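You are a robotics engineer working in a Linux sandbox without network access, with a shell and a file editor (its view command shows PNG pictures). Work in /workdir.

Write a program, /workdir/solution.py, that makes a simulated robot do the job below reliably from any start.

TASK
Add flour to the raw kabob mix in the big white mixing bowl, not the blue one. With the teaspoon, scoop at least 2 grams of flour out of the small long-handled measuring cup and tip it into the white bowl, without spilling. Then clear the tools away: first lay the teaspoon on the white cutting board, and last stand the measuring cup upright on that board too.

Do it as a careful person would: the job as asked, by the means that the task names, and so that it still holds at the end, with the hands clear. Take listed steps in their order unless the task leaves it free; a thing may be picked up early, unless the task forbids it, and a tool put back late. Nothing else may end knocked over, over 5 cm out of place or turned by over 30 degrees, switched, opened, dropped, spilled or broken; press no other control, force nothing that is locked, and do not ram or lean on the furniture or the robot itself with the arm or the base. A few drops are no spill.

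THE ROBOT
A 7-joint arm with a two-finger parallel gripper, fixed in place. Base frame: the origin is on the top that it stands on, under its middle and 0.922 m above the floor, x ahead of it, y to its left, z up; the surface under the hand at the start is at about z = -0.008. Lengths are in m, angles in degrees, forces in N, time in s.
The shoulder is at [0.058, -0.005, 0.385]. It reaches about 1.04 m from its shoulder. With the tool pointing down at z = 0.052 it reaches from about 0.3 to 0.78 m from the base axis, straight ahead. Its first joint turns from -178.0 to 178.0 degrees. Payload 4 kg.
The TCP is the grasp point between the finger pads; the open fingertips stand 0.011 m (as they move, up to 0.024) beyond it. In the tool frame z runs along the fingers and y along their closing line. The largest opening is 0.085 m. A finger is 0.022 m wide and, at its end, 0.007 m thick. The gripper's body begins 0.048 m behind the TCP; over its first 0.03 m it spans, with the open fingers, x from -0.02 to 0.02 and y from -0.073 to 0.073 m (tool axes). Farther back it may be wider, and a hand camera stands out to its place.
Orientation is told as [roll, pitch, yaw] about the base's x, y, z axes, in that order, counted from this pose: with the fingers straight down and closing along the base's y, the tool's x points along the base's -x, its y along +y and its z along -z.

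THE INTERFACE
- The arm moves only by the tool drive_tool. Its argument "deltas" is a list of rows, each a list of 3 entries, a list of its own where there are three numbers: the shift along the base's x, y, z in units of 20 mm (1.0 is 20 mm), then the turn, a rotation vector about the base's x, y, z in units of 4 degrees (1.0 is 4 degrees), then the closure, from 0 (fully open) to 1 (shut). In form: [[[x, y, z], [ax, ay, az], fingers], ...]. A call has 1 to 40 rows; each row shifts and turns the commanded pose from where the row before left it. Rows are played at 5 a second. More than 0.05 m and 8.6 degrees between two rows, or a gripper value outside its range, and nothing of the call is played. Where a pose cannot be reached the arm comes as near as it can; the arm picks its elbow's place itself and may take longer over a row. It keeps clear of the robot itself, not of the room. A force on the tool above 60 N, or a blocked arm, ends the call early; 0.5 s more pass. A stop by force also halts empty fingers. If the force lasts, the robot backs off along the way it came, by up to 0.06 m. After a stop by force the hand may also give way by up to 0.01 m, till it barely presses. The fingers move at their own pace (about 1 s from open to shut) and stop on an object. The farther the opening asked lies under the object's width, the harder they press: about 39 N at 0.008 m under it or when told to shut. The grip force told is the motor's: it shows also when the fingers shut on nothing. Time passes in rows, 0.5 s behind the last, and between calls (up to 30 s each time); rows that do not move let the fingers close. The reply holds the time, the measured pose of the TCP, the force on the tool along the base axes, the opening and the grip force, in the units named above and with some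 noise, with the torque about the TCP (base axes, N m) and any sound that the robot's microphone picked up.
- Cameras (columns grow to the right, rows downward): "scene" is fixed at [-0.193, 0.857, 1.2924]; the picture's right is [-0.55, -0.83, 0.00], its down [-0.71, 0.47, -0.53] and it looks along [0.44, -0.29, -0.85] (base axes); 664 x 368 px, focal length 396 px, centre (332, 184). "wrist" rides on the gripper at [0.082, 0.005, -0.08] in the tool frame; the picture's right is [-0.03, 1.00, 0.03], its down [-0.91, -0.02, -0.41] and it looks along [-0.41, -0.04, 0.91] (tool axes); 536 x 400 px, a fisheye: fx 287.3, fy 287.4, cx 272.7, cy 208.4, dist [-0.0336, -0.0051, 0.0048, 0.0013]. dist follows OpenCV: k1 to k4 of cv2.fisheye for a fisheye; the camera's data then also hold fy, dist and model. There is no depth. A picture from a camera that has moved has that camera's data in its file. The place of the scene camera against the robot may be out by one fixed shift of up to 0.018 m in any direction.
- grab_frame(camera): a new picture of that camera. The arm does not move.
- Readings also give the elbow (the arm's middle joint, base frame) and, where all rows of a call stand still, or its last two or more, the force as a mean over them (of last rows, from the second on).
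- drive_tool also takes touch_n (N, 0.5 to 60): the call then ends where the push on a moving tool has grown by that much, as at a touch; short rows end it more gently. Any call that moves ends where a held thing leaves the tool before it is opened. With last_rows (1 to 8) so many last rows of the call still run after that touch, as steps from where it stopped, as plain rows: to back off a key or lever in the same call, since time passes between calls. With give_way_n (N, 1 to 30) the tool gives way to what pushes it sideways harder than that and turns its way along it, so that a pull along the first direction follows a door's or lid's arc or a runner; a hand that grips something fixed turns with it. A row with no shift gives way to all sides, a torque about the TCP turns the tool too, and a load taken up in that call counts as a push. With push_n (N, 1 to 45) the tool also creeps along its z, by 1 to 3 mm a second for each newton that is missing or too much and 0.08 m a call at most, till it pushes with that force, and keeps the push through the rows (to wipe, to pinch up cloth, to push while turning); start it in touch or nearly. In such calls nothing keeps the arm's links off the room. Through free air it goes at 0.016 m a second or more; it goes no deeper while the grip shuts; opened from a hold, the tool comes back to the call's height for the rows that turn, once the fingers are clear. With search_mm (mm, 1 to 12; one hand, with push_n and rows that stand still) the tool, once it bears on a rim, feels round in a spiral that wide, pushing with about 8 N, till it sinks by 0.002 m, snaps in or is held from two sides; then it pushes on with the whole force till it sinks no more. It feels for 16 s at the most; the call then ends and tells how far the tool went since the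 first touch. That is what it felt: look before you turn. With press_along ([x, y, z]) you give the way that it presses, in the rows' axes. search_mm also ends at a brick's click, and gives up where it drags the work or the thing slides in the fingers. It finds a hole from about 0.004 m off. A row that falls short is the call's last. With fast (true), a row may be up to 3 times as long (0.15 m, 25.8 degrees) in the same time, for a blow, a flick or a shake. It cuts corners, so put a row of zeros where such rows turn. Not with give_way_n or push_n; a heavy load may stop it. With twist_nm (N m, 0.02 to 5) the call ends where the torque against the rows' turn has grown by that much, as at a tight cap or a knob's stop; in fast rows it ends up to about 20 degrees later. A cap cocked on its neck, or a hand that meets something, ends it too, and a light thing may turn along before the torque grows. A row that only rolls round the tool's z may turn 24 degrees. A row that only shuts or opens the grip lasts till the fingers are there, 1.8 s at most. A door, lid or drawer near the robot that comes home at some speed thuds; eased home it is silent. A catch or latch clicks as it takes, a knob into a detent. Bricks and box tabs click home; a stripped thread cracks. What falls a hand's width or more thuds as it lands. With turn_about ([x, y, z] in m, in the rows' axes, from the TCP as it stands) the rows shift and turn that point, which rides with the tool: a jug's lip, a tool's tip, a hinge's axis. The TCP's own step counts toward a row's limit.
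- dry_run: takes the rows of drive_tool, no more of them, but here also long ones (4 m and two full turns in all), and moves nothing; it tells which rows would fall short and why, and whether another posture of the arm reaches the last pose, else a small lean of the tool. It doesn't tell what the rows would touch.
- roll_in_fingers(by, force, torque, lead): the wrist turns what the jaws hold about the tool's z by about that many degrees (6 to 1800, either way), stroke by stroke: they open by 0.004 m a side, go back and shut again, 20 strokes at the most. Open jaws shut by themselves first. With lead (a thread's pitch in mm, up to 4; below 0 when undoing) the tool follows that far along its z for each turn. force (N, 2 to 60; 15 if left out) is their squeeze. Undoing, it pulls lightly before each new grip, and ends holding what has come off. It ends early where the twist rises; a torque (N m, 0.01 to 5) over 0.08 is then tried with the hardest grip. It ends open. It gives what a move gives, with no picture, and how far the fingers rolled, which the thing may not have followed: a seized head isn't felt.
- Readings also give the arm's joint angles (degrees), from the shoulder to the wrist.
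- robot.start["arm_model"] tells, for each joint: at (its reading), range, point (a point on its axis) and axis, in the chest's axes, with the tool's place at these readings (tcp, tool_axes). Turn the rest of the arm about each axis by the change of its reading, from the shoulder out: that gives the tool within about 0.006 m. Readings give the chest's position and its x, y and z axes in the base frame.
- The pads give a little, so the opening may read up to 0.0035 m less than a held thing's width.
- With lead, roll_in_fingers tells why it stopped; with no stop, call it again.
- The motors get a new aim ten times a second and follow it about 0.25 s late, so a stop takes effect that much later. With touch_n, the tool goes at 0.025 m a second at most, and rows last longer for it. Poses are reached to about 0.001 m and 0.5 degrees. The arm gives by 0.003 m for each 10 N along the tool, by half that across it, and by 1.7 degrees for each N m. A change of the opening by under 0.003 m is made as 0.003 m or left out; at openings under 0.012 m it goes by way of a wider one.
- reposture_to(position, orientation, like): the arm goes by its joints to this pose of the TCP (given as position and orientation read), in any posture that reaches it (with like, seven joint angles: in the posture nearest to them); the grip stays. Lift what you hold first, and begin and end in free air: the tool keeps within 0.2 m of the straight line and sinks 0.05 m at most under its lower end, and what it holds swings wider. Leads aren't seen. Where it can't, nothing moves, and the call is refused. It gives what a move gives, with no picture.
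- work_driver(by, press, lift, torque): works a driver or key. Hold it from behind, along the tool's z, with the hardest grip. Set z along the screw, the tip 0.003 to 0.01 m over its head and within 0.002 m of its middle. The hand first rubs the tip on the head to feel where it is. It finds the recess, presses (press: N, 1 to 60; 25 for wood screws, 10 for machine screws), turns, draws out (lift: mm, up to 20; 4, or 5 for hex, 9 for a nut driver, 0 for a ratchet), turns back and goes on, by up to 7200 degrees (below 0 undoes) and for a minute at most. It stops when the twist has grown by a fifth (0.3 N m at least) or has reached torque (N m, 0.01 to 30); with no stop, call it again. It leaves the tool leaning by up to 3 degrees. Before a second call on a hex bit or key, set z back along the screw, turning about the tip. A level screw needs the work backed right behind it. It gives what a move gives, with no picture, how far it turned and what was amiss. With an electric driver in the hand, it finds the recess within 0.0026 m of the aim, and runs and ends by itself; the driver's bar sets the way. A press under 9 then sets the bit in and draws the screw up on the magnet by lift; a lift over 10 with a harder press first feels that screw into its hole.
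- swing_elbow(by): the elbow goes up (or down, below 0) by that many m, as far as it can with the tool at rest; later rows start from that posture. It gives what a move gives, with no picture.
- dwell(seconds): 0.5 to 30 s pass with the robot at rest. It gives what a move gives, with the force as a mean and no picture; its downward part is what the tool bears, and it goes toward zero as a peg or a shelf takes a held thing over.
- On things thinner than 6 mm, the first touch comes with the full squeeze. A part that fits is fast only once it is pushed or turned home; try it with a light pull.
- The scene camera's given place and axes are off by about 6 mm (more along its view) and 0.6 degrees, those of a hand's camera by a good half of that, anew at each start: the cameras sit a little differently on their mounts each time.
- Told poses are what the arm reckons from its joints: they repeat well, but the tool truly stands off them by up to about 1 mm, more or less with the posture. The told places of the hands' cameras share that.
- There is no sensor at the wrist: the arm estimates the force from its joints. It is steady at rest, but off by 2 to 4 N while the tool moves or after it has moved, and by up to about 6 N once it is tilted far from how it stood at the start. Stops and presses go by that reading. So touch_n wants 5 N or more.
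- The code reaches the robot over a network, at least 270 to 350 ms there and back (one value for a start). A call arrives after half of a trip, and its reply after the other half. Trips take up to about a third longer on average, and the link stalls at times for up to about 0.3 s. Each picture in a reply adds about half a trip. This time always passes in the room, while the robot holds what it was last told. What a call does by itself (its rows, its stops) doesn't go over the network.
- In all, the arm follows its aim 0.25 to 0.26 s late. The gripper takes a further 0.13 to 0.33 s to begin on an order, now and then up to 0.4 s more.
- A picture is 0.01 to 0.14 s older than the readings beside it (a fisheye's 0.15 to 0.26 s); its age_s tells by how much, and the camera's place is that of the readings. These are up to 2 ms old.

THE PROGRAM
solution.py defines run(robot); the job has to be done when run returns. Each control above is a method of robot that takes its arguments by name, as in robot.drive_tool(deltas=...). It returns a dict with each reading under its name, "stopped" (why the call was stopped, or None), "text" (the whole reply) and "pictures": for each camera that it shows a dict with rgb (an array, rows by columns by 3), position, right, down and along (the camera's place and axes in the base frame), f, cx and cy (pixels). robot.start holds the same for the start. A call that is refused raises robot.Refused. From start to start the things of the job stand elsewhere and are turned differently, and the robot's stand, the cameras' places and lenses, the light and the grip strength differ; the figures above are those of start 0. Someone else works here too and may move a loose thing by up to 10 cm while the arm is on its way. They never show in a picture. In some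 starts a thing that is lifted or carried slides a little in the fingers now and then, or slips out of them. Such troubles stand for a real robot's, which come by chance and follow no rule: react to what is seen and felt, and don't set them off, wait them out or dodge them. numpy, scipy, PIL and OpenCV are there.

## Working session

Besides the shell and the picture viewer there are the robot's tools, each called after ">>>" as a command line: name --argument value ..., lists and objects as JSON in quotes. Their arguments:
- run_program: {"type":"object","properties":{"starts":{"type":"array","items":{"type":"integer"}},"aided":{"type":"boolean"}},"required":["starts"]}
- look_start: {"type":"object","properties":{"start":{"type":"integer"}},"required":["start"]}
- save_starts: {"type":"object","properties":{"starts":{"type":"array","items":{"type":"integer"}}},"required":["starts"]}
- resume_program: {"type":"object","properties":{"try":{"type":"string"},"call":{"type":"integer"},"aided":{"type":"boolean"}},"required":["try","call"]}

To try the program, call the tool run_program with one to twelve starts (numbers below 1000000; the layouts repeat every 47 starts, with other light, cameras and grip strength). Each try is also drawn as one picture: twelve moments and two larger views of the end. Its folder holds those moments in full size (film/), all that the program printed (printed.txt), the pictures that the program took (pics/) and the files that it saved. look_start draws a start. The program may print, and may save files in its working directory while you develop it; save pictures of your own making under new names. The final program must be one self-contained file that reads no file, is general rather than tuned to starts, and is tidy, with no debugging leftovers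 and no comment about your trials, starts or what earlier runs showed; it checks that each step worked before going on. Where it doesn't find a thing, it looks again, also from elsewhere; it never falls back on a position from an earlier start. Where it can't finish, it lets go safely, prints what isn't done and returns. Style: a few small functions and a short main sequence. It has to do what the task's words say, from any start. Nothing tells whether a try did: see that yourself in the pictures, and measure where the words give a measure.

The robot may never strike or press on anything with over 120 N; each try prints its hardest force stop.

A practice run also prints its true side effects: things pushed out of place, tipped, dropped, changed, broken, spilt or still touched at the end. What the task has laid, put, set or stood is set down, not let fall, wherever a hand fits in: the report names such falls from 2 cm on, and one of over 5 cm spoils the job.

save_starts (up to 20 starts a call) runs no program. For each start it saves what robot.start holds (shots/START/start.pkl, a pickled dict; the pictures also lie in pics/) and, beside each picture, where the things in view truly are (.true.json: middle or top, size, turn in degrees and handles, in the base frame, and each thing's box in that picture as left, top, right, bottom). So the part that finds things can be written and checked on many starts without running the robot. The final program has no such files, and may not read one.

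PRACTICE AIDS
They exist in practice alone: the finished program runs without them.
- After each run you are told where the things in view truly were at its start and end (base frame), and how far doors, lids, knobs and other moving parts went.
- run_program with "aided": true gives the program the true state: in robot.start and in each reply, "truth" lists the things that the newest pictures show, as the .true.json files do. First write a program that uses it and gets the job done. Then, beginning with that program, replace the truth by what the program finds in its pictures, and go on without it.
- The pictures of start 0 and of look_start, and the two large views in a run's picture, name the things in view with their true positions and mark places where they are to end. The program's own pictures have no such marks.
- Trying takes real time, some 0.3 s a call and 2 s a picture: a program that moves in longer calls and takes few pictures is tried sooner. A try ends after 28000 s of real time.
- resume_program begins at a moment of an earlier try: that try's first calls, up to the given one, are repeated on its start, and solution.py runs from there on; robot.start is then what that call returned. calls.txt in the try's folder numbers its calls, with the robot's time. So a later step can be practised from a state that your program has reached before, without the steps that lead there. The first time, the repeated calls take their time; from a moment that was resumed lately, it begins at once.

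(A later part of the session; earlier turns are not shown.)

>>> run_program --starts '[151,159,164,152,141,167]' --aided true

```text
start 151: the program ran to its end; ended at 215 s after 78 calls; force stops 0; side effects: spilled 4 ml or g; teaspoon is still touched; something was spilt; picture: runs/029_start151/film.png
truly, at the start (base frame, m): teaspoon middle [0.6, 0.499, 0.005], turned -27.0 degrees; measuring cup of flour middle [0.574, 0.343, 0.02], turned -20.0 degrees; mixing bowl middle [0.724, 0.145, 0.056], turned 34.0 degrees; cutting board middle [0.341, 0.76, 0.004], turned -47.0 degrees
truly, at the end (base frame, m): teaspoon middle [0.533, 0.519, 0.155], turned -17.0 degrees; measuring cup of flour middle [0.58, 0.339, 0.02], turned -19.0 degrees; mixing bowl middle [0.724, 0.145, 0.056], turned 34.0 degrees; cutting board middle [0.341, 0.76, 0.004], turned -47.0 degrees; bamboo skewer middle [0.434, 0.568, 0.012], turned 41.0 degrees; bamboo skewer middle [0.432, 0.576, 0.012], turned 42.0 degrees; bamboo skewer middle [0.423, 0.577, 0.012], turned 43.0 degrees; bamboo skewer middle [0.42, 0.584, 0.012], turned 44.0 degrees; bamboo skewer middle [0.417, 0.591, 0.012], turned 45.0 degrees; piece of red onion middle [0.527, 0.664, 0.018], turned 53.0 degrees; tomato wedge middle [0.438, 0.666, 0.024], turned 113.0 degrees; tomato wedge middle [0.485, 0.699, 0.024], turned -79.0 degrees; piece of green pepper middle [0.418, 0.681, 0.022], turned -111.0 degrees; piece of green pepper middle [0.381, 0.664, 0.021], turned -108.0 degrees; piece of red onion middle [0.572, 0.708, 0.018], turned 33.0 degrees; tomato wedge middle [0.517, 0.723, 0.024], turned -72.0 degrees
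ESTIMATE 4.12

start 159: the program ran to its end; ended at 162 s after 64 calls; force stops 0; side effects: spilled 4 ml or g; teaspoon is still touched; something was spilt; picture: runs/029_start159/film.png
truly, at the start (base frame, m): teaspoon middle [0.546, 0.567, 0.006], turned 25.0 degrees; measuring cup of flour middle [0.515, 0.385, 0.021], turned 128.0 degrees; mixing bowl middle [0.826, 0.391, 0.055], turned 50.0 degrees; cutting board middle [0.336, 0.842, 0.005], turned -43.0 degrees; pillar candle middle [0.791, -0.019, 0.359], turned -59.0 degrees; bowl of cilantro chutney middle [0.522, -0.138, 0.028], turned -43.0 degrees; pastry brush middle [0.489, 0.058, 0.005], turned 100.0 degrees; potted orchid middle [0.895, 0.059, 0.496], turned -7.0 degrees; oil dish middle [0.417, -0.242, 0.02], turned -31.0 degrees; spare baking sheet middle [0.28, -0.093, 0.011], turned -45.0 degrees
truly, at the end (base frame, m): teaspoon middle [0.479, 0.579, 0.155], turned -11.0 degrees; measuring cup of flour middle [0.519, 0.386, 0.021], turned 125.0 degrees; mixing bowl middle [0.826, 0.391, 0.055], turned 50.0 degrees; cutting board middle [0.336, 0.842, 0.005], turned -43.0 degrees; bamboo skewer middle [0.438, 0.663, 0.013], turned 46.0 degrees; bamboo skewer middle [0.435, 0.67, 0.013], turned 46.0 degrees; bamboo skewer middle [0.426, 0.67, 0.013], turned 47.0 degrees; bamboo skewer middle [0.423, 0.677, 0.013], turned 48.0 degrees; bamboo skewer middle [0.42, 0.684, 0.013], turned 49.0 degrees; tomato wedge middle [0.437, 0.759, 0.025], turned 117.0 degrees; piece of green pepper middle [0.381, 0.752, 0.022], turned -104.0 degrees; piece of green pepper middle [0.417, 0.772, 0.022], turned -107.0 degrees; piece of red onion middle [0.524, 0.765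, 0.018], turned 57.0 degrees; tomato wedge middle [0.48, 0.796, 0.025], turned -75.0 degrees; piece of green pepper middle [0.34, 0.788, 0.019], turned -45.0 degrees; piece of green pepper middle [0.391, 0.809, 0.019], turned -68.0 degrees
ESTIMATE 3.02

start 164: the program ran to its end; ended at 122 s after 45 calls; force stops 0; side effects: teaspoon is still touched; something was spilt; picture: runs/029_start164/film.png
truly, at the start (base frame, m): teaspoon middle [0.489, 0.511, 0.002], turned 36.0 degrees; measuring cup of flour middle [0.501, 0.368, 0.017], turned -120.0 degrees; mixing bowl middle [0.665, 0.228, 0.052], turned 148.0 degrees; cutting board middle [0.263, 0.793, 0.0], turned -42.0 degrees; bamboo skewer middle [0.354, 0.626, 0.007], turned 48.0 degrees; bamboo skewer middle [0.351, 0.632, 0.007], turned 49.0 degrees; bamboo skewer middle [0.348, 0.639, 0.007], turned 50.0 degrees; bamboo skewer middle [0.366, 0.619, 0.007], turned 46.0 degrees; bamboo skewer middle [0.363, 0.625, 0.007], turned 47.0 degrees; piece of green pepper middle [0.308, 0.705, 0.016], turned -103.0 degrees; piece of green pepper middle [0.267, 0.74, 0.014], turned -44.0 degrees
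truly, at the end (base frame, m): teaspoon middle [0.419, 0.523, 0.15], turned -10.0 degrees; measuring cup of flour middle [0.505, 0.368, 0.017], turned -121.0 degrees; mixing bowl middle [0.665, 0.228, 0.052], turned 148.0 degrees; cutting board middle [0.263, 0.793, 0.0], turned -42.0 degrees; bamboo skewer middle [0.366, 0.619, 0.007], turned 46.0 degrees; bamboo skewer middle [0.363, 0.625, 0.007], turned 47.0 degrees; bamboo skewer middle [0.354, 0.626, 0.007], turned 48.0 degrees; bamboo skewer middle [0.351, 0.632, 0.007], turned 49.0 degrees; bamboo skewer middle [0.348, 0.639, 0.007], turned 50.0 degrees; tomato wedge middle [0.363, 0.713, 0.019], turned 118.0 degrees; piece of green pepper middle [0.308, 0.705, 0.016], turned -103.0 degrees; piece of red onion middle [0.448, 0.719, 0.013], turned 58.0 degrees; piece of green pepper middle [0.342, 0.726, 0.017], turned -106.0 degrees; tomato wedge middle [0.406, 0.749, 0.019], turned -74.0 degrees; piece of green pepper middle [0.361, 0.774, 0.021], turned -76.0 degrees; piece of green pepper middle [0.315, 0.761, 0.014], turned -68.0 degrees
ESTIMATE 3.32

start 152: the program ran to its end; ended at 122 s after 46 calls; force stops 0; side effects: spilled 4 ml or g; teaspoon is still touched; something was spilt; picture: runs/029_start152/film.png
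truly, at the start (base frame, m): teaspoon middle [0.457, 0.534, 0.004], turned 42.0 degrees; measuring cup of flour middle [0.535, 0.461, 0.019], turned 100.0 degrees; mixing bowl middle [0.729, 0.244, 0.054], turned -100.0 degrees; cutting board middle [0.254, 0.83, 0.003], turned -39.0 degrees; pastry brush middle [0.495, -0.009, 0.003], turned 134.0 degrees; pillar candle middle [0.789, -0.052, 0.367], turned 9.0 degrees; raw kabob mix middle [0.729, 0.245, 0.023]; bowl of cilantro chutney middle [0.506, -0.163, 0.026], turned -39.0 degrees
truly, at the end (base frame, m): teaspoon middle [0.394, 0.566, 0.151], turned -26.0 degrees; measuring cup of flour middle [0.535, 0.46, 0.019], turned 100.0 degrees; mixing bowl middle [0.729, 0.244, 0.054], turned -100.0 degrees; cutting board middle [0.254, 0.83, 0.003], turned -39.0 degrees; bamboo skewer middle [0.368, 0.657, 0.011], turned 49.0 degrees; bamboo skewer middle [0.365, 0.663, 0.011], turned 50.0 degrees; bamboo skewer middle [0.356, 0.663, 0.011], turned 51.0 degrees; bamboo skewer middle [0.352, 0.67, 0.011], turned 52.0 degrees; bamboo skewer middle [0.348, 0.677, 0.011], turned 53.0 degrees; tomato wedge middle [0.361, 0.753, 0.022], turned 121.0 degrees; piece of green pepper middle [0.305, 0.743, 0.019], turned -101.0 degrees; piece of green pepper middle [0.339, 0.765, 0.02], turned -104.0 degrees; piece of red onion middle [0.447, 0.764, 0.017], turned 61.0 degrees; tomato wedge middle [0.401, 0.792, 0.022], turned -71.0 degrees; piece of green pepper middle [0.261, 0.776, 0.017], turned -41.0 degrees; piece of green pepper middle [0.311, 0.8, 0.017], turned -64.0 degrees
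ESTIMATE 4.09

start 141: the program ran to its end; ended at 134 s after 51 calls; force stops 0; side effects: spilled 4 ml or g; teaspoon is still touched; something was spilt; picture: runs/029_start141/film.png
truly, at the start (base frame, m): teaspoon middle [0.479, 0.47, -0.001], turned 1.0 degrees; measuring cup of flour middle [0.632, 0.377, 0.014], turned 33.0 degrees; mixing bowl middle [0.866, 0.24, 0.05], turned 135.0 degrees; cutting board middle [0.308, 0.732, -0.002], turned -45.0 degrees; bamboo skewer middle [0.401, 0.551, 0.005], turned 43.0 degrees; bamboo skewer middle [0.389, 0.559, 0.005], turned 45.0 degrees; bamboo skewer middle [0.398, 0.558, 0.005], turned 44.0 degrees; bamboo skewer middle [0.386, 0.566, 0.005], turned 46.0 degrees; bamboo skewer middle [0.383, 0.572, 0.005], turned 47.0 degrees; piece of green pepper middle [0.348, 0.641, 0.015], turned -107.0 degrees; tomato wedge middle [0.403, 0.646, 0.017], turned 115.0 degrees; piece of green pepper middle [0.383, 0.66, 0.016], turned -110.0 degrees; piece of green pepper middle [0.309, 0.678, 0.012], turned -47.0 degrees; piece of red onion middle [0.489, 0.648, 0.012], turned 55.0 degrees; piece of green pepper middle [0.36, 0.697, 0.012], turned -71.0 degrees; tomato wedge middle [0.449, 0.68, 0.017], turned -77.0 degrees
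truly, at the end (base frame, m): teaspoon middle [0.424, 0.507, 0.147], turned -31.0 degrees; measuring cup of flour middle [0.635, 0.376, 0.014], turned 33.0 degrees; mixing bowl middle [0.866, 0.24, 0.05], turned 135.0 degrees; cutting board middle [0.308, 0.732, -0.002], turned -45.0 degrees; bamboo skewer middle [0.401, 0.551, 0.005], turned 43.0 degrees; bamboo skewer middle [0.398, 0.558, 0.005], turned 44.0 degrees; bamboo skewer middle [0.389, 0.559, 0.005], turned 45.0 degrees; bamboo skewer middle [0.386, 0.566, 0.005], turned 46.0 degrees; bamboo skewer middle [0.383, 0.572, 0.005], turned 47.0 degrees; tomato wedge middle [0.403, 0.646, 0.017], turned 115.0 degrees; piece of green pepper middle [0.348, 0.641, 0.015], turned -107.0 degrees; piece of green pepper middle [0.383, 0.66, 0.016], turned -110.0 degrees; piece of red onion middle [0.489, 0.648, 0.012], turned 55.0 degrees; tomato wedge middle [0.449, 0.68, 0.017], turned -77.0 degrees; piece of green pepper middle [0.406, 0.706, 0.018], turned -79.0 degrees; piece of green pepper middle [0.36, 0.697, 0.012], turned -71.0 degrees
ESTIMATE 3.36

start 167: the program ran to its end; ended at 188 s after 64 calls; force stops 0; side effects: spilled 4 ml or g; teaspoon is still touched; something was spilt; picture: runs/029_start167/film.png
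truly, at the start (base frame, m): teaspoon middle [0.53, 0.548, 0.006], turned 111.0 degrees; measuring cup of flour middle [0.472, 0.363, 0.021], turned -160.0 degrees; mixing bowl middle [0.706, 0.273, 0.056], turned 67.0 degrees; cutting board middle [0.221, 0.77, 0.005], turned -39.0 degrees; pillar candle middle [0.732, -0.103, 0.363], turned -40.0 degrees; potted orchid middle [0.812, 0.026, 0.496], turned -24.0 degrees; pastry brush middle [0.425, -0.012, 0.005], turned 145.0 degrees; bowl of cilantro chutney middle [0.462, -0.198, 0.028], turned -39.0 degrees; raw kabob mix middle [0.706, 0.273, 0.025]
truly, at the end (base frame, m): teaspoon middle [0.463, 0.561, 0.154], turned -11.0 degrees; measuring cup of flour middle [0.476, 0.361, 0.021], turned -161.0 degrees; mixing bowl middle [0.706, 0.273, 0.056], turned 67.0 degrees; cutting board middle [0.221, 0.77, 0.005], turned -39.0 degrees; bamboo skewer middle [0.334, 0.598, 0.012], turned 49.0 degrees; bamboo skewer middle [0.33, 0.604, 0.012], turned 50.0 degrees; bamboo skewer middle [0.321, 0.604, 0.012], turned 51.0 degrees; bamboo skewer middle [0.318, 0.611, 0.012], turned 51.0 degrees; piece of red onion middle [0.412, 0.703, 0.018], turned 61.0 degrees; bamboo skewer middle [0.314, 0.617, 0.012], turned 52.0 degrees; tomato wedge middle [0.327, 0.692, 0.023], turned 121.0 degrees; tomato wedge middle [0.367, 0.731, 0.023], turned -72.0 degrees; piece of red onion middle [0.45, 0.752, 0.018], turned 41.0 degrees; piece of green pepper middle [0.305, 0.704, 0.022], turned -104.0 degrees; tomato wedge middle [0.395, 0.758, 0.023], turned -64.0 degrees; piece of green pepper middle [0.272, 0.683, 0.021], turned -101.0 degrees
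ESTIMATE 2.93
```

```bash
cd /workdir && cat dev/mk.sh && wc -l dev/p?.py && dev/mk.sh dev && wc -l solution.py
```

```text
#!/bin/bash
# mk.sh final | dev | override [extra.py]
cd /workdir/dev
cat p1.py p2.py p3.py p4.py > ../solution.py
if [ "$1" != final ]; then cat harness.py >> ../solution.py; echo "OVERRIDE = $([ $1 = override ] && echo True || echo False)" >> ../solution.py; [ -n "$2" ] && cat $2 >> ../solution.py; fi
python3 -c "exec(open('/workdir/solution.py').read())" && wc -l ../solution.py
   61 dev/p1.py
  246 dev/p2.py
  206 dev/p3.py
  475 dev/p4.py
  988 total
1063 ../solution.py
1063 solution.py
```

```bash
cd /workdir && cat dev/p1.py dev/p2.py
```

```text
"""Spoons flour from the measuring cup into the white bowl, then puts the teaspoon and the cup on the cutting board.

Frames are 4 x 4 arrays, or whole arrays of them where many ways are weighed at once. Lengths are in m, angles in degrees.
The hand's x points to its camera and its z to the wrist. The spoon's x points to its tip, the cup's along its handle.
The board's x points to the work space beside it and its y away from the robot.
"""
from contextlib import suppress
from itertools import product

import cv2
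import numpy as np
from numpy.linalg import inv, norm
from scipy import ndimage
from scipy.optimize import least_squares
from scipy.spatial.transform import Rotation


class Trouble(Exception):
    """A step did not work."""


# ---------------------------------------------------------------- geometry

UP = np.array([0.0, 0.0, 1.0])


def wrap(angle):
    return (angle + 180) % 360 - 180


def unit(angle):
    return np.array([np.cos(np.radians(angle)), np.sin(np.radians(angle)), 0.0])


def bearing(vectors):
    return np.degrees(np.arctan2(vectors[..., 1], vectors[..., 0]))


def frame(x=0, y=0, z=0, heading=0, pitch=0, roll=0):
    numbers = np.stack(np.broadcast_arrays(x, y, z, heading, pitch, roll), -1)
    rows = numbers.reshape(-1, 6)
    frames = np.tile(np.eye(4), (len(rows), 1, 1))
    frames[:, :3, :3] = Rotation.from_euler("ZYX", rows[:, 3:], degrees=True).as_matrix()
    frames[:, :3, 3] = rows[:, :3]
    return frames.reshape(*numbers.shape[:-1], 4, 4)


def apply(frames, points):
    return np.asarray(points) @ frames[..., :3, :3].swapaxes(-1, -2) + frames[..., None, :3, 3]


def choices(*ranges):
    """Every combination of the values, as one column for each range."""
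    return np.array(list(product(*ranges)), float).T[..., None]


def grid(base, xs, ys, step):
    x, y = np.meshgrid(np.arange(*xs, step), np.arange(*ys, step))
    return apply(base, np.dstack([x, y, 0 * x]))


# ---------------------------------------------------------------- sight

def both_sides(corners, count):
    """Evenly spaced points along a line of corners (mm) on a thing's right, and along its mirror image."""
    corners = np.array(corners) / 1000
    along = np.r_[0, np.cumsum(norm(np.diff(corners, axis=0), axis=1))]
    side = np.array([np.interp(np.linspace(0, along[-1], count), along, c) for c in corners.T]).T
    return [side, side[::-1] * [1, -1, 1]]


def rim(radius, height, count):
    return both_sides([radius * unit(angle) + height * UP for angle in range(-176, 0, 4)], count)


HEAD = both_sides([[23.8, -3.5, 12], [27, -7.5, 11.5], [32, -11.4, 11], [38, -13.7, 11], [45, -14.4, 11], [53, -13.4, 11],
                   [60, -10.8, 11], [65, -7.6, 11], [68.3, -3.8, 11], [69, -0.5, 11]], 22)
HANDLE = both_sides([[-70, -1, 2], [-68.5, -3, 2], [-65, -4.4, 2], [-50, -4.5, 2], [-30, -3.9, 5.5], [-10, -2.9, 10],
                     [10, -2.2, 13.5], [20, -2.3, 13]], 28)
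SPOON = HEAD + HANDLE
CUP = rim(34.5, 43, 24) + both_sides([[40, -8.5, 43], [96, -10.5, 43], [102, -8, 43], [105, -3, 43]], 16)
BOWL = rim(124, 114, 40)


class View:
    """One picture, with its camera's place and the part of it that the hand and its load leave clear."""

    def __init__(self, picture, mount=np.eye(4), hidden=()):
        self.picture, self.rgb, self.edge_maps = picture, np.float32(picture["rgb"]), {}
        self.told = frame(*picture["position"])
        self.told[:3, :3] = np.array([picture[axis] for axis in ("right", "down", "along")]).T
        self.camera = self.told @ mount
        height, width, _ = self.rgb.shape
        self.clear = np.pad(np.ones((height - 6, width - 6), np.float32), 3)
        if picture.get("model") == "fisheye":
            self.clear *= cv2.circle(0 * self.clear, (width // 2, height // 2), width // 2, 1, -1)
        for corners in hidden:
            self.hide(corners)

    def hide(self, corners, margin=0):
        corners = np.concatenate([corners + margin * unit(angle) for angle in range(0, 360, 45)])
        cv2.fillConvexPoly(self.clear, cv2.convexHull(np.int32(self.project(corners).round())), 0)

    def project(self, points):
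        local, lens = apply(inv(self.camera), points), self.picture
        off = np.hypot(local[..., :1], local[..., 1:2]) + 1e-9
        angle = np.minimum(np.arctan2(off, local[..., 2:]), 1.5)
        bent = angle * np.polyval([*lens["dist"][::-1], 1], angle ** 2) if lens.get("model") == "fisheye" else np.tan(angle)
        return np.float32(local[..., :2] / off * bent * [lens["f"], lens.get("fy", lens["f"])] + [lens["cx"], lens["cy"]])

    def edges(self, blur):
        """Edge directions as vectors at twice their angle, so that light on dark counts like dark on light."""
        if blur not in self.edge_maps:
            shade = cv2.GaussianBlur(np.log(self.rgb + 15), (0, 0), blur)
            edges = ((cv2.Scharr(shade, -1, 1, 0) + 1j * cv2.Scharr(shade, -1, 0, 1)) ** 2).sum(-1)
            edges /= abs(edges) + 2 * np.median(abs(edges)) + 1e-9
            edges = np.dstack([edges.real, edges.imag])
            self.edge_maps[blur] = cv2.GaussianBlur(edges, (0, 0), blur) - cv2.GaussianBlur(edges, (0, 0), 12 * blur)
        return self.edge_maps[blur]

    def colours(self, points):
        """The colours at a grid of points, and which of the points are in sight."""
        pixels = self.project(points)
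        return sample(self.rgb, pixels), sample(self.clear, pixels) > 0.5


def sample(image, pixels):
    return cv2.remap(image, pixels, None, cv2.INTER_LINEAR)


def support(views, points, directions, blur):
    """How well the views show edges through the points along the directions, and which points any of them sees."""
    total = count = 0
    for view in views:
        pixels = view.project(points)
        way = (view.project(points + 0.002 * directions) - pixels) @ [1, 1j]
        seen = sample(view.clear, pixels)
        total = total - seen * (sample(view.edges(blur), pixels) @ [1, 1j] * np.exp(-2j * np.angle(way))).real
        count = count + seen
    return total / np.maximum(count, min(len(views), 2.5)), count > 0


def verdict(parts):
    """One score from those of an outline's parts: the weakest counts as much as all together."""
    return (np.min(parts, 0) + np.mean(parts, 0)) / 2


def search(views, shape, zone, headings, blur):
    """Frames for an outline in a level zone (frame, x range, y range), the likeliest first."""
    (base, *ranges), points, step, layer = zone, np.concatenate(shape), 0.002 * blur, 0.004
    heights = points[0, 2] + np.round((points[:, 2] - points[0, 2]) / layer) * layer
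    slopes = np.concatenate([bearing(np.gradient(part, axis=0)) for part in shape])
    pad = int(norm(points[:, :2], axis=1).max() / step) + 2
    wide = grid(base, *np.add(ranges, [-pad * step, pad * step]), step)
    fields = {z: [np.float32(support(views, wide + z * UP, base[:3, :3] @ unit(angle), blur)[0]) for angle in (0, 45)]
              for z in set(heights)}
    places, scores = wide[pad:-pad, pad:-pad], []
    rows, columns, _ = places.shape
    for heading in headings:
        cells = np.round(apply(frame(heading=heading), points) / step).astype(int) + pad
        votes = (sum(float(share) * field[j:j + rows, i:i + columns] for share, field in zip(unit(2 * (slope + heading)), fields[z]))
                 for (i, j, _), z, slope in zip(cells, heights, slopes))
        scores.append(verdict([sum(next(votes) for _ in part) / len(part) for part in shape]))
    best, turn = np.max(scores, 0), bearing(base[:, 0]) + np.array(headings)[np.argmax(scores, 0)]
    peaks = best == ndimage.maximum_filter(best, int(0.02 / step))
    return frame(*places[peaks].T, turn[peaks])[np.argsort(-best[peaks])]


def match(views, shape, frames, blur, sizes=1.0):
    """How well the views show the outline at each of the frames."""
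    parts = []
    for part in shape:
        ahead = np.gradient(part, axis=0)
        ahead = apply(frames, ahead / norm(ahead, axis=1, keepdims=True)) - frames[:, None, :3, 3]
        votes, seen = support(views, apply(frames, part * sizes), ahead, blur)
        parts.append(votes.sum(1) / np.maximum(seen.sum(1), 0.4 * len(part)))
    return verdict(parts)


def fit(views, shape, start, size, spread, blur):
    """Shifts, turns and scales an outline (seven spreads, in its own axes) onto edges. Returns score, frame and size."""
    random, free = np.random.default_rng(0), np.sign(spread)
    trials = random.normal(size=(1500, 7))
    for step in 0.4 * 0.75 ** np.arange(10):
        *numbers, growth = (trials * spread).T
        frames, sizes = start @ frame(*numbers), size + growth
        scores = match(views, shape, frames, blur, sizes[:, None, None])
        elite = np.argsort(0.004 * trials ** 2 @ free - scores)[:20]
        first, second, third = trials[random.choice(elite, (3, 300))]
        trials = np.r_[trials[elite], first + 0.4 * (second - third) + step * random.normal(size=first.shape)]
    return scores[elite[0]], frames[elite[0]], sizes[elite[0]]


def fits_on_rim(views, cup, heading, size):
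    """Fits the handle of a spoon that leans on the cup's rim, with its tip in the cup or its end on the counter."""
    turn, side, pitch = choices(range(-24, 25, 2), np.arange(-0.018, 0.019, 0.002), (-26, -21, 22, 27, 32, 37, 42))
    along = np.where(pitch > 0, 0.07, -0.07) - 0.034 / np.sin(np.radians(pitch))
    frames = frame(*cup[:3, 3], heading + turn) @ frame(-0.034, side, 0.043, 0, pitch) @ frame(-along, 0, -0.011)
    starts = frames[np.argsort(-match(views, HANDLE, frames[:, 0], 1))[:8], 0]
    return [fit(views, HANDLE, at, size, [0.008, 0.002, 0.002, 2, 3, 0, 0], 0.75) for at in starts]


def is_blue(views, points):
    red, _, blue = sum(rgb[seen].sum(0) for rgb, seen in (view.colours(points[None]) for view in views))
    return blue > 1.25 * red


def find_board(views, zone, headings):
    """The frame of the pale rectangle that carries green and red vegetables, or None."""
    step = 0.006
    points = grid(*zone, step)
    colours, seen = map(np.array, zip(*(view.colours(points) for view in views)))
    rgb = np.float32((colours * seen[..., None]).sum(0) / np.maximum(seen.sum(0), 1)[..., None])
    red, green, blue = np.moveaxis(rgb + 10, -1, 0)
    greens = np.float32((green > 1.1 * red) & (green > 1.8 * blue))
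    reds = np.float32((red > 2.6 * green) & (red > 130))
    pale = np.maximum(np.clip((rgb.min(-1) - 50) / 50, 0, 1), np.maximum(greens, reds))
    food = np.minimum(cv2.blur(greens, (41, 41)) / 0.05, 1) * np.minimum(cv2.blur(reds, (61, 61)) / 0.005, 1)
    best, board = 0.15, None
    for heading in headings:
        local = abs(grid(frame(heading=-heading), (-0.3, 0.301), (-0.3, 0.301), step))
        beyond = (local[..., :2] - [0.206, 0.165]).max(-1)
        inner, outer = (beyond < 0) & (beyond > -0.05), (beyond > 0) & (beyond < 0.04)
        score = cv2.filter2D(pale, -1, inner / inner.sum() - outer / outer.sum()) * food
        if score.max() > best:
            best, board = score.max(), frame(*points.reshape(-1, 3)[score.argmax()], bearing(zone[0][:, 0]) + heading)
    if board is not None and inv(board)[1, 3] > 0:
        board = board @ frame(heading=180)
    return board


def calibrate(views, points):
    """How the hand's camera sits on its mount, and the counter's height, from the counter's grain at a grid of points."""
    sift, found, pairs = cv2.SIFT_create(2500, contrastThreshold=0.01), [], []
    for view in views:
        rgb, seen = view.colours(points)
        keys, marks = sift.detectAndCompute(np.uint8(rgb.mean(-1)), np.uint8(seen))
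        if len(keys) < 20:
            continue
        places = points[0, 0] + np.array([key.pt for key in keys]) @ (points[[0, 1], [1, 0]] - points[0, 0])
        for other, other_places, other_marks in found:
            matches = cv2.BFMatcher(crossCheck=True).match(marks, other_marks)
            both = np.array([(places[m.queryIdx], other_places[m.trainIdx]) for m in matches])
            both = both[norm(both[:, 0] - both[:, 1], axis=1) < 0.025]
            pairs.append([(v, apply(inv(v.told), both[:, i])) for i, v in enumerate((view, other))])
        found.append((view, places, marks))
    if sum(len(pair[0][1]) for pair in pairs) < 50:
        raise Trouble("too little of the counter is seen")

    def land(view, rays, guess):
        camera = view.told @ frame(*guess[:3] / 1000, *guess[3:6] / 10)
        rays = rays @ camera[:3, :3].T
        return 1000 * (camera[:2, 3] + rays[:, :2] * (guess[6] / 1000 - camera[2, 3]) / rays[:, 2:])

    def misfit(guess):
        return np.concatenate([(land(*a, guess) - land(*b, guess)).ravel() for a, b in pairs] + [guess[:6] / 100] * 2000)

    guess = np.zeros(7)
    for tolerance in (4, 0.5):
        guess = least_squares(misfit, guess, loss="cauchy", f_scale=tolerance).x
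    return frame(*guess[:3] / 1000, *guess[3:6] / 10), guess[6] / 1000


def plain(view, points):
    """Which points of a 2 mm grid the view shows, and which of them look pale and smooth."""
    rgb, seen = view.colours(points)
    seen = ndimage.binary_erosion(seen, iterations=3, border_value=1)
    shade = cv2.GaussianBlur(np.log(rgb + 15), (0, 0), 0.8)
    rough = cv2.morphologyEx(shade, cv2.MORPH_GRADIENT, np.ones((3, 3))).max(-1)
    return seen, seen & (rough < 0.2) & (shade[..., 2] > np.percentile(shade[..., 2], 90) - 0.9)


class Board:
    """The bare part of the cutting board's top, as the views show it."""
    STEP, HALF = 0.002, np.array([0.26, 0.2])

    def __init__(self, top, views):
        self.top, self.points = top, grid(top, *zip(-self.HALF, self.HALF), self.STEP)
        seen, smooth = map(np.array, zip(*(plain(view, self.points) for view in views)))
        patches, count = ndimage.label(ndimage.binary_opening(seen.any(0) & (smooth == seen).all(0), iterations=5))
        if not count:
            raise Trouble("no bare board is to be seen")
        self.bare = patches == np.bincount(patches[patches > 0]).argmax()
        self.open = self.bare.copy()
        self.open[:np.argmax(self.bare.sum(1) > 0.1 / self.STEP) + 8] = True

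    def depth(self, area, points):
        """How far the points lie inside an area: the bare one, or the open one, which goes on past the front edge."""
        inside = (ndimage.distance_transform_edt(area) - ndimage.distance_transform_edt(~area)) * self.STEP
        cells = (apply(inv(self.top), points)[..., :2] + self.HALF) / self.STEP
        return ndimage.map_coordinates(inside.T, np.moveaxis(cells, -1, 0), order=1, mode="nearest")

    def is_unchanged(self, view):
        seen, smooth = plain(view, self.points)
        return (smooth & self.bare).sum() >= 0.7 * (seen & self.bare).sum()


def weigh(full, empty):
    """Grams of flour in the pale heap that one picture of the spoon's bowl (0.5 mm a pixel) shows and the other does not."""
    red, green, blue = np.moveaxis(full + 5, -1, 0)
    pale = (green > 0.65 * red) & (blue > 0.45 * red)
    white = np.percentile(green * pale, 93)
    changed = cv2.GaussianBlur(abs(full - empty).mean(-1), (0, 0), 4) > 0.12 * white
    area = ndimage.binary_opening(pale & changed & (green > 0.7 * white), iterations=4).sum() / 4
    return 3.4 * (area / 640) ** 1.5
```

```bash
cd /workdir && cat dev/p3.py
```

```text
# ---------------------------------------------------------------- motion

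OPEN = 0.085
# Balls (x, y, z, radius) that enclose the hand and its camera.
HAND = np.array([[0, 0, 0.02, 0.025], [0, 0.04, 0.06, 0.03], [0, -0.04, 0.06, 0.03], [0, 0, 0.11, 0.045],
                 [0.08, 0, 0.09, 0.03], [0.02, 0, 0.17, 0.07], [0, 0, 0.24, 0.05], [0, 0, 0.31, 0.06]])


def strides(way):
    """The shifts and the turns from each frame of a way to the next."""
    turns = Rotation.from_matrix(way[1:, :3, :3] @ way[:-1, :3, :3].swapaxes(1, 2)).as_rotvec(degrees=True)
    return np.diff(way[:, :3, 3], axis=0), turns


def clearance(points, things):
    """How far the points are from the things' outlines and from the walls under them."""
    nearest = np.ones(points.shape[:-1])
    for top in (top for thing in things if thing.at is not None for top in thing.points()[::2]):
        nearest = np.minimum(nearest, norm(np.maximum(points - top, [-np.inf, -np.inf, 0]), axis=-1))
    return nearest


class Arm:
    """Moves the hand within the arm's limits, clear of the furniture and of the things that stand about."""

    def __init__(self, robot):
        model = robot.start["arm_model"]
        joints = np.array([*model["point"][1::2], model["tcp"]])
        self.links = norm(np.diff(joints, axis=0), axis=1)
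        self.shoulder = joints[0] + robot.start["chest position"]
        self.robot, self.reading, self.opening = robot, robot.start, OPEN
        self.aim, self.counter, self.obstacles = self.hand, None, []

    @property
    def hand(self):
        roll, pitch, yaw = self.reading["orientation"]
        return frame(*self.reading["position"], yaw + 180, -pitch, -roll)

    @property
    def gap(self):
        return self.reading["finger_gap"]

    @property
    def is_empty(self):
        return self.gap < 0.0012

    @property
    def height(self):
        return self.aim[2, 3] - self.counter[2, 3]

    @property
    def cruise(self):
        """The height at which the hand, and the load in it when it is shut, pass over all that stands on the counter."""
        return 0.21 if self.opening else 0.27

    @property
    def cramped(self):
        """Whether the elbow can reach the cupboards."""
        return self.counter is not None and apply(inv(self.counter), [self.shoulder])[0, 1] + self.links[0] > 0

    def outward(self, places):
        return bearing(places[..., :3, 3] - self.shoulder)

    def distance(self, places):
        return norm(places[..., :2, 3] - self.shoulder[:2], axis=-1)

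    def polar(self, hands, by_wrist=True):
        """Radius, swing and height of the wrist (or the fingers) from the shoulder, and the hand's twist, pitch and roll."""
        place = hands[..., :3, 3] + hands[..., :3, 2] * self.links[2] * by_wrist - self.shoulder
        angles = wrap(bearing(hands[..., 0]) - bearing(place)), -np.degrees(np.arcsin(hands[..., 2, 0])), bearing(hands[..., 2, 2:0:-1])
        return norm(place[..., :2], axis=-1), bearing(place), place[..., 2], *angles

    def between(self, first, last, count, by_wrist=True):
        """The way from one hand frame to another that leads the wrist (or the fingers) round the shoulder."""
        ends = zip(self.polar(first, by_wrist), self.polar(last, by_wrist))
        radius, swing, height, *angles = (np.linspace(*pair, count + 1, axis=-1) for pair in ends)
        return frame(*self.shoulder, swing) @ frame(radius, 0, height, *angles) @ frame(z=-self.links[2] * by_wrist)

    def posture(self, hands):
        """The seven joint angles with the elbow up."""
        (upper, fore, _), (radius, swing, height, *_) = self.links, self.polar(hands)
        elbow = np.arccos(np.clip((radius ** 2 + height ** 2 - upper ** 2 - fore ** 2) / (2 * upper * fore), -1, 1))
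        lift = np.degrees(np.arctan2(radius, height) - np.arctan2(fore * np.sin(elbow), upper + fore * np.cos(elbow)))
        rest = inv(frame(heading=swing, pitch=lift + np.degrees(elbow))) @ hands @ frame(pitch=180)
        roll = wrap(2 * bearing(rest[..., 2])) / 2
        rest = frame(heading=-roll) @ rest
        bend, twist = bearing(rest[..., [2, 0], 2]), bearing(rest[..., 1, [1, 0]])
        return np.array([swing, lift, 0 * swing, np.degrees(elbow), -roll, bend, -twist])

    def strain(self, ways):
        """By how many degrees each way (a row of hand frames) brings the wrist too near straight or twists it too far."""
        *_, bend, twist = self.posture(ways)
        return np.maximum(10 - bend.min(-1), 0) + np.maximum(abs(twist).max(-1) - 150, 0)

    def footing(self, points):
        """How far the points lie behind the counter's front edge, which turns a corner beside the board."""
        along, back, _ = np.moveaxis(apply(inv(self.counter), points), -1, 0)
        return np.maximum(along - 0.34, back + 0.16)

    def room(self, hands):
        """The least margin that each hand frame leaves, with a degree of joint travel counted as some mm."""
        radius, swing, height, twist, _, _ = self.polar(hands)
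        span, (_, lift, *_, bend, _) = np.hypot(radius, height), self.posture(hands)
        margins = [self.links[:2].sum() - 0.004 - span, span - 0.26,
                   (93 - abs(swing)) * 0.003, (114 - abs(bend)) * 0.003, (160 - abs(twist)) * 0.001]
        balls = apply(hands, HAND[:, :3])
        elbow = apply(frame(*self.shoulder, swing, lift), [self.links[0] * UP])
        balls = np.concatenate([balls, (balls[..., -1:, :] + elbow) / 2, elbow], -2)
        along, back, up = np.moveaxis(apply(inv(self.counter), balls), -1, 0)
        cupboards, sill = np.interp(up, [0.3, 0.44], [0.25, 0.11]) - back, 0.85 - along
        gaps = np.min([up, cupboards, sill, clearance(balls, self.obstacles)], 0) - [*HAND[:, 3], 0.06, 0.07]
        return np.min(margins + [gaps.min(-1)], 0)

    def best(self, ways, cost, per_strain=0.0003):
        """The index of the way that is cheap, has room and strains the wrist little."""
        room = self.room(ways).min(1) if len(ways) else np.zeros(1)
        if room.max() <= 0:
            raise Trouble("the hand has no room")
        cost = np.ravel(cost) - np.minimum(room, 0.025) + per_strain * self.strain(ways)
        return np.argmin(np.where(room > 0, cost, np.inf))

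    def drive(self, *hands, shift=0.03, turn=6, **touch):
        """Goes through the hand frames in strides of that size. Returns whether a touch that was asked for ended it."""
        way = [self.aim]
        for hand in hands:
            whole = 10 * norm(strides(self.between(way[-1], hand, 10)), axis=-1).max(1)
            way += list(self.between(way[-1], hand, int(max(whole / [shift, turn])) + 1)[1:])
        count = 5 if self.cramped and not touch else 40
        for first in range(0, len(way) - 1, count):
            if self.cramped and abs(self.reading["joint angles"][2]) > 12:
                with suppress(self.robot.Refused):
                    self.reading = self.robot.swing_elbow(by=0.2)
            part = np.array(way[first:first + count + 1])
            rows = [[(move / 0.02).tolist(), (swivel / 4).tolist(), 1 - self.opening / OPEN] for move, swivel in zip(*strides(part))]
            self.reading, self.aim = self.robot.drive_tool(deltas=rows, **touch), part[-1]
            stopped = self.reading["stopped"]
            if stopped or norm(self.hand[:3, 3] - self.aim[:3, 3]) > 0.006 or abs(self.hand - self.aim).max() > 0.06:
                self.aim = self.hand
                if touch and stopped and "force" in stopped:
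                    return True
                raise Trouble(stopped or "the arm fell short")
        return False

    def aloft(self, hand):
        """The hand frame lifted to the cruising height, and drawn in as far as reach and cupboards need."""
        inward, = choices(np.arange(0, 0.25, 0.01))
        share, (x, y, _) = np.linspace(0.25, 1, 4), -unit(self.outward(hand))
        ways = frame(inward * x * share, inward * y * share, max(self.counter[2, 3] + self.cruise - hand[2, 3], 0) * share) @ hand
        return ways[np.argmax(np.minimum(self.room(ways), 0.015).sum(1) - 0.05 * inward[:, 0]), -1]

    def rise(self):
        if self.height < self.cruise - 0.02:
            self.drive(self.aloft(self.aim))

    def reposture(self, hand):
        """Goes by the joints to the hand frame, with the elbow up. Returns whether the robot found a way."""
        _, swing, _, twist, pitch, roll = map(float, self.polar(hand))
        try:
            self.reading = self.robot.reposture_to(position=hand[:3, 3].tolist(), like=self.posture(hand).tolist(),
                                                   orientation=[-roll, -pitch, wrap(swing + twist + 180)])
        except self.robot.Refused:
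            return False
        self.aim = self.hand if self.reading["stopped"] else hand
        if self.reading["stopped"]:
            raise Trouble(self.reading["stopped"])
        return True

    def travel(self, hand):
        """Goes up, across at once or else in stages, and down to the hand frame."""
        self.rise()
        above = self.aloft(hand)
        if not self.reposture(above):
            for stage in self.between(self.aim, above, 4)[1:]:
                if not self.reposture(stage):
                    self.drive(stage)
        if not np.allclose(above, hand):
            self.drive(hand)

    def creep(self, *hands):
        """Goes slowly through hand frames where it is to touch nothing."""
        if self.drive(*hands, shift=0.005, touch_n=8):
            raise Trouble("the hand met something")

    def lower(self, hand):
        """Goes down till it feels the surface. Returns how far over the hand frame that was."""
        for _ in range(3):
            if not self.drive(frame(z=-0.012) @ hand, shift=0.002, touch_n=7):
                raise Trouble("no surface was felt")
            if self.hand[2, 3] < hand[2, 3] + 0.004:
                break
        return self.hand[2, 3] - hand[2, 3]

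    def grip(self, opening):
        self.opening = min(opening, OPEN)
        self.reading = self.robot.drive_tool(deltas=[[[0, 0, 0], [0, 0, 0], 1 - self.opening / OPEN]] * 2)

    def outline(self):
        """Corner points of the fingertips, of the links behind them and of the palm."""
        half = self.gap / 2
        tip = [(half, -0.025), (half + 0.01, -0.025), (half, 0.03), (half + 0.016, 0.03)]
        links = [(half + 0.004, 0.018), (half + 0.028, 0.018), (0.008, 0.075), (0.078, 0.06), (0.078, 0.09)]
        palm = list(product((0, 0.04), (0.06, 0.09)))
        return [apply(self.hand, [[x, side * y, z] for x in (-width, width) for y, z in corners])
                for side in (1, -1) for width, corners in ((0.013, tip), (0.02, links), (0.03, palm))]
```

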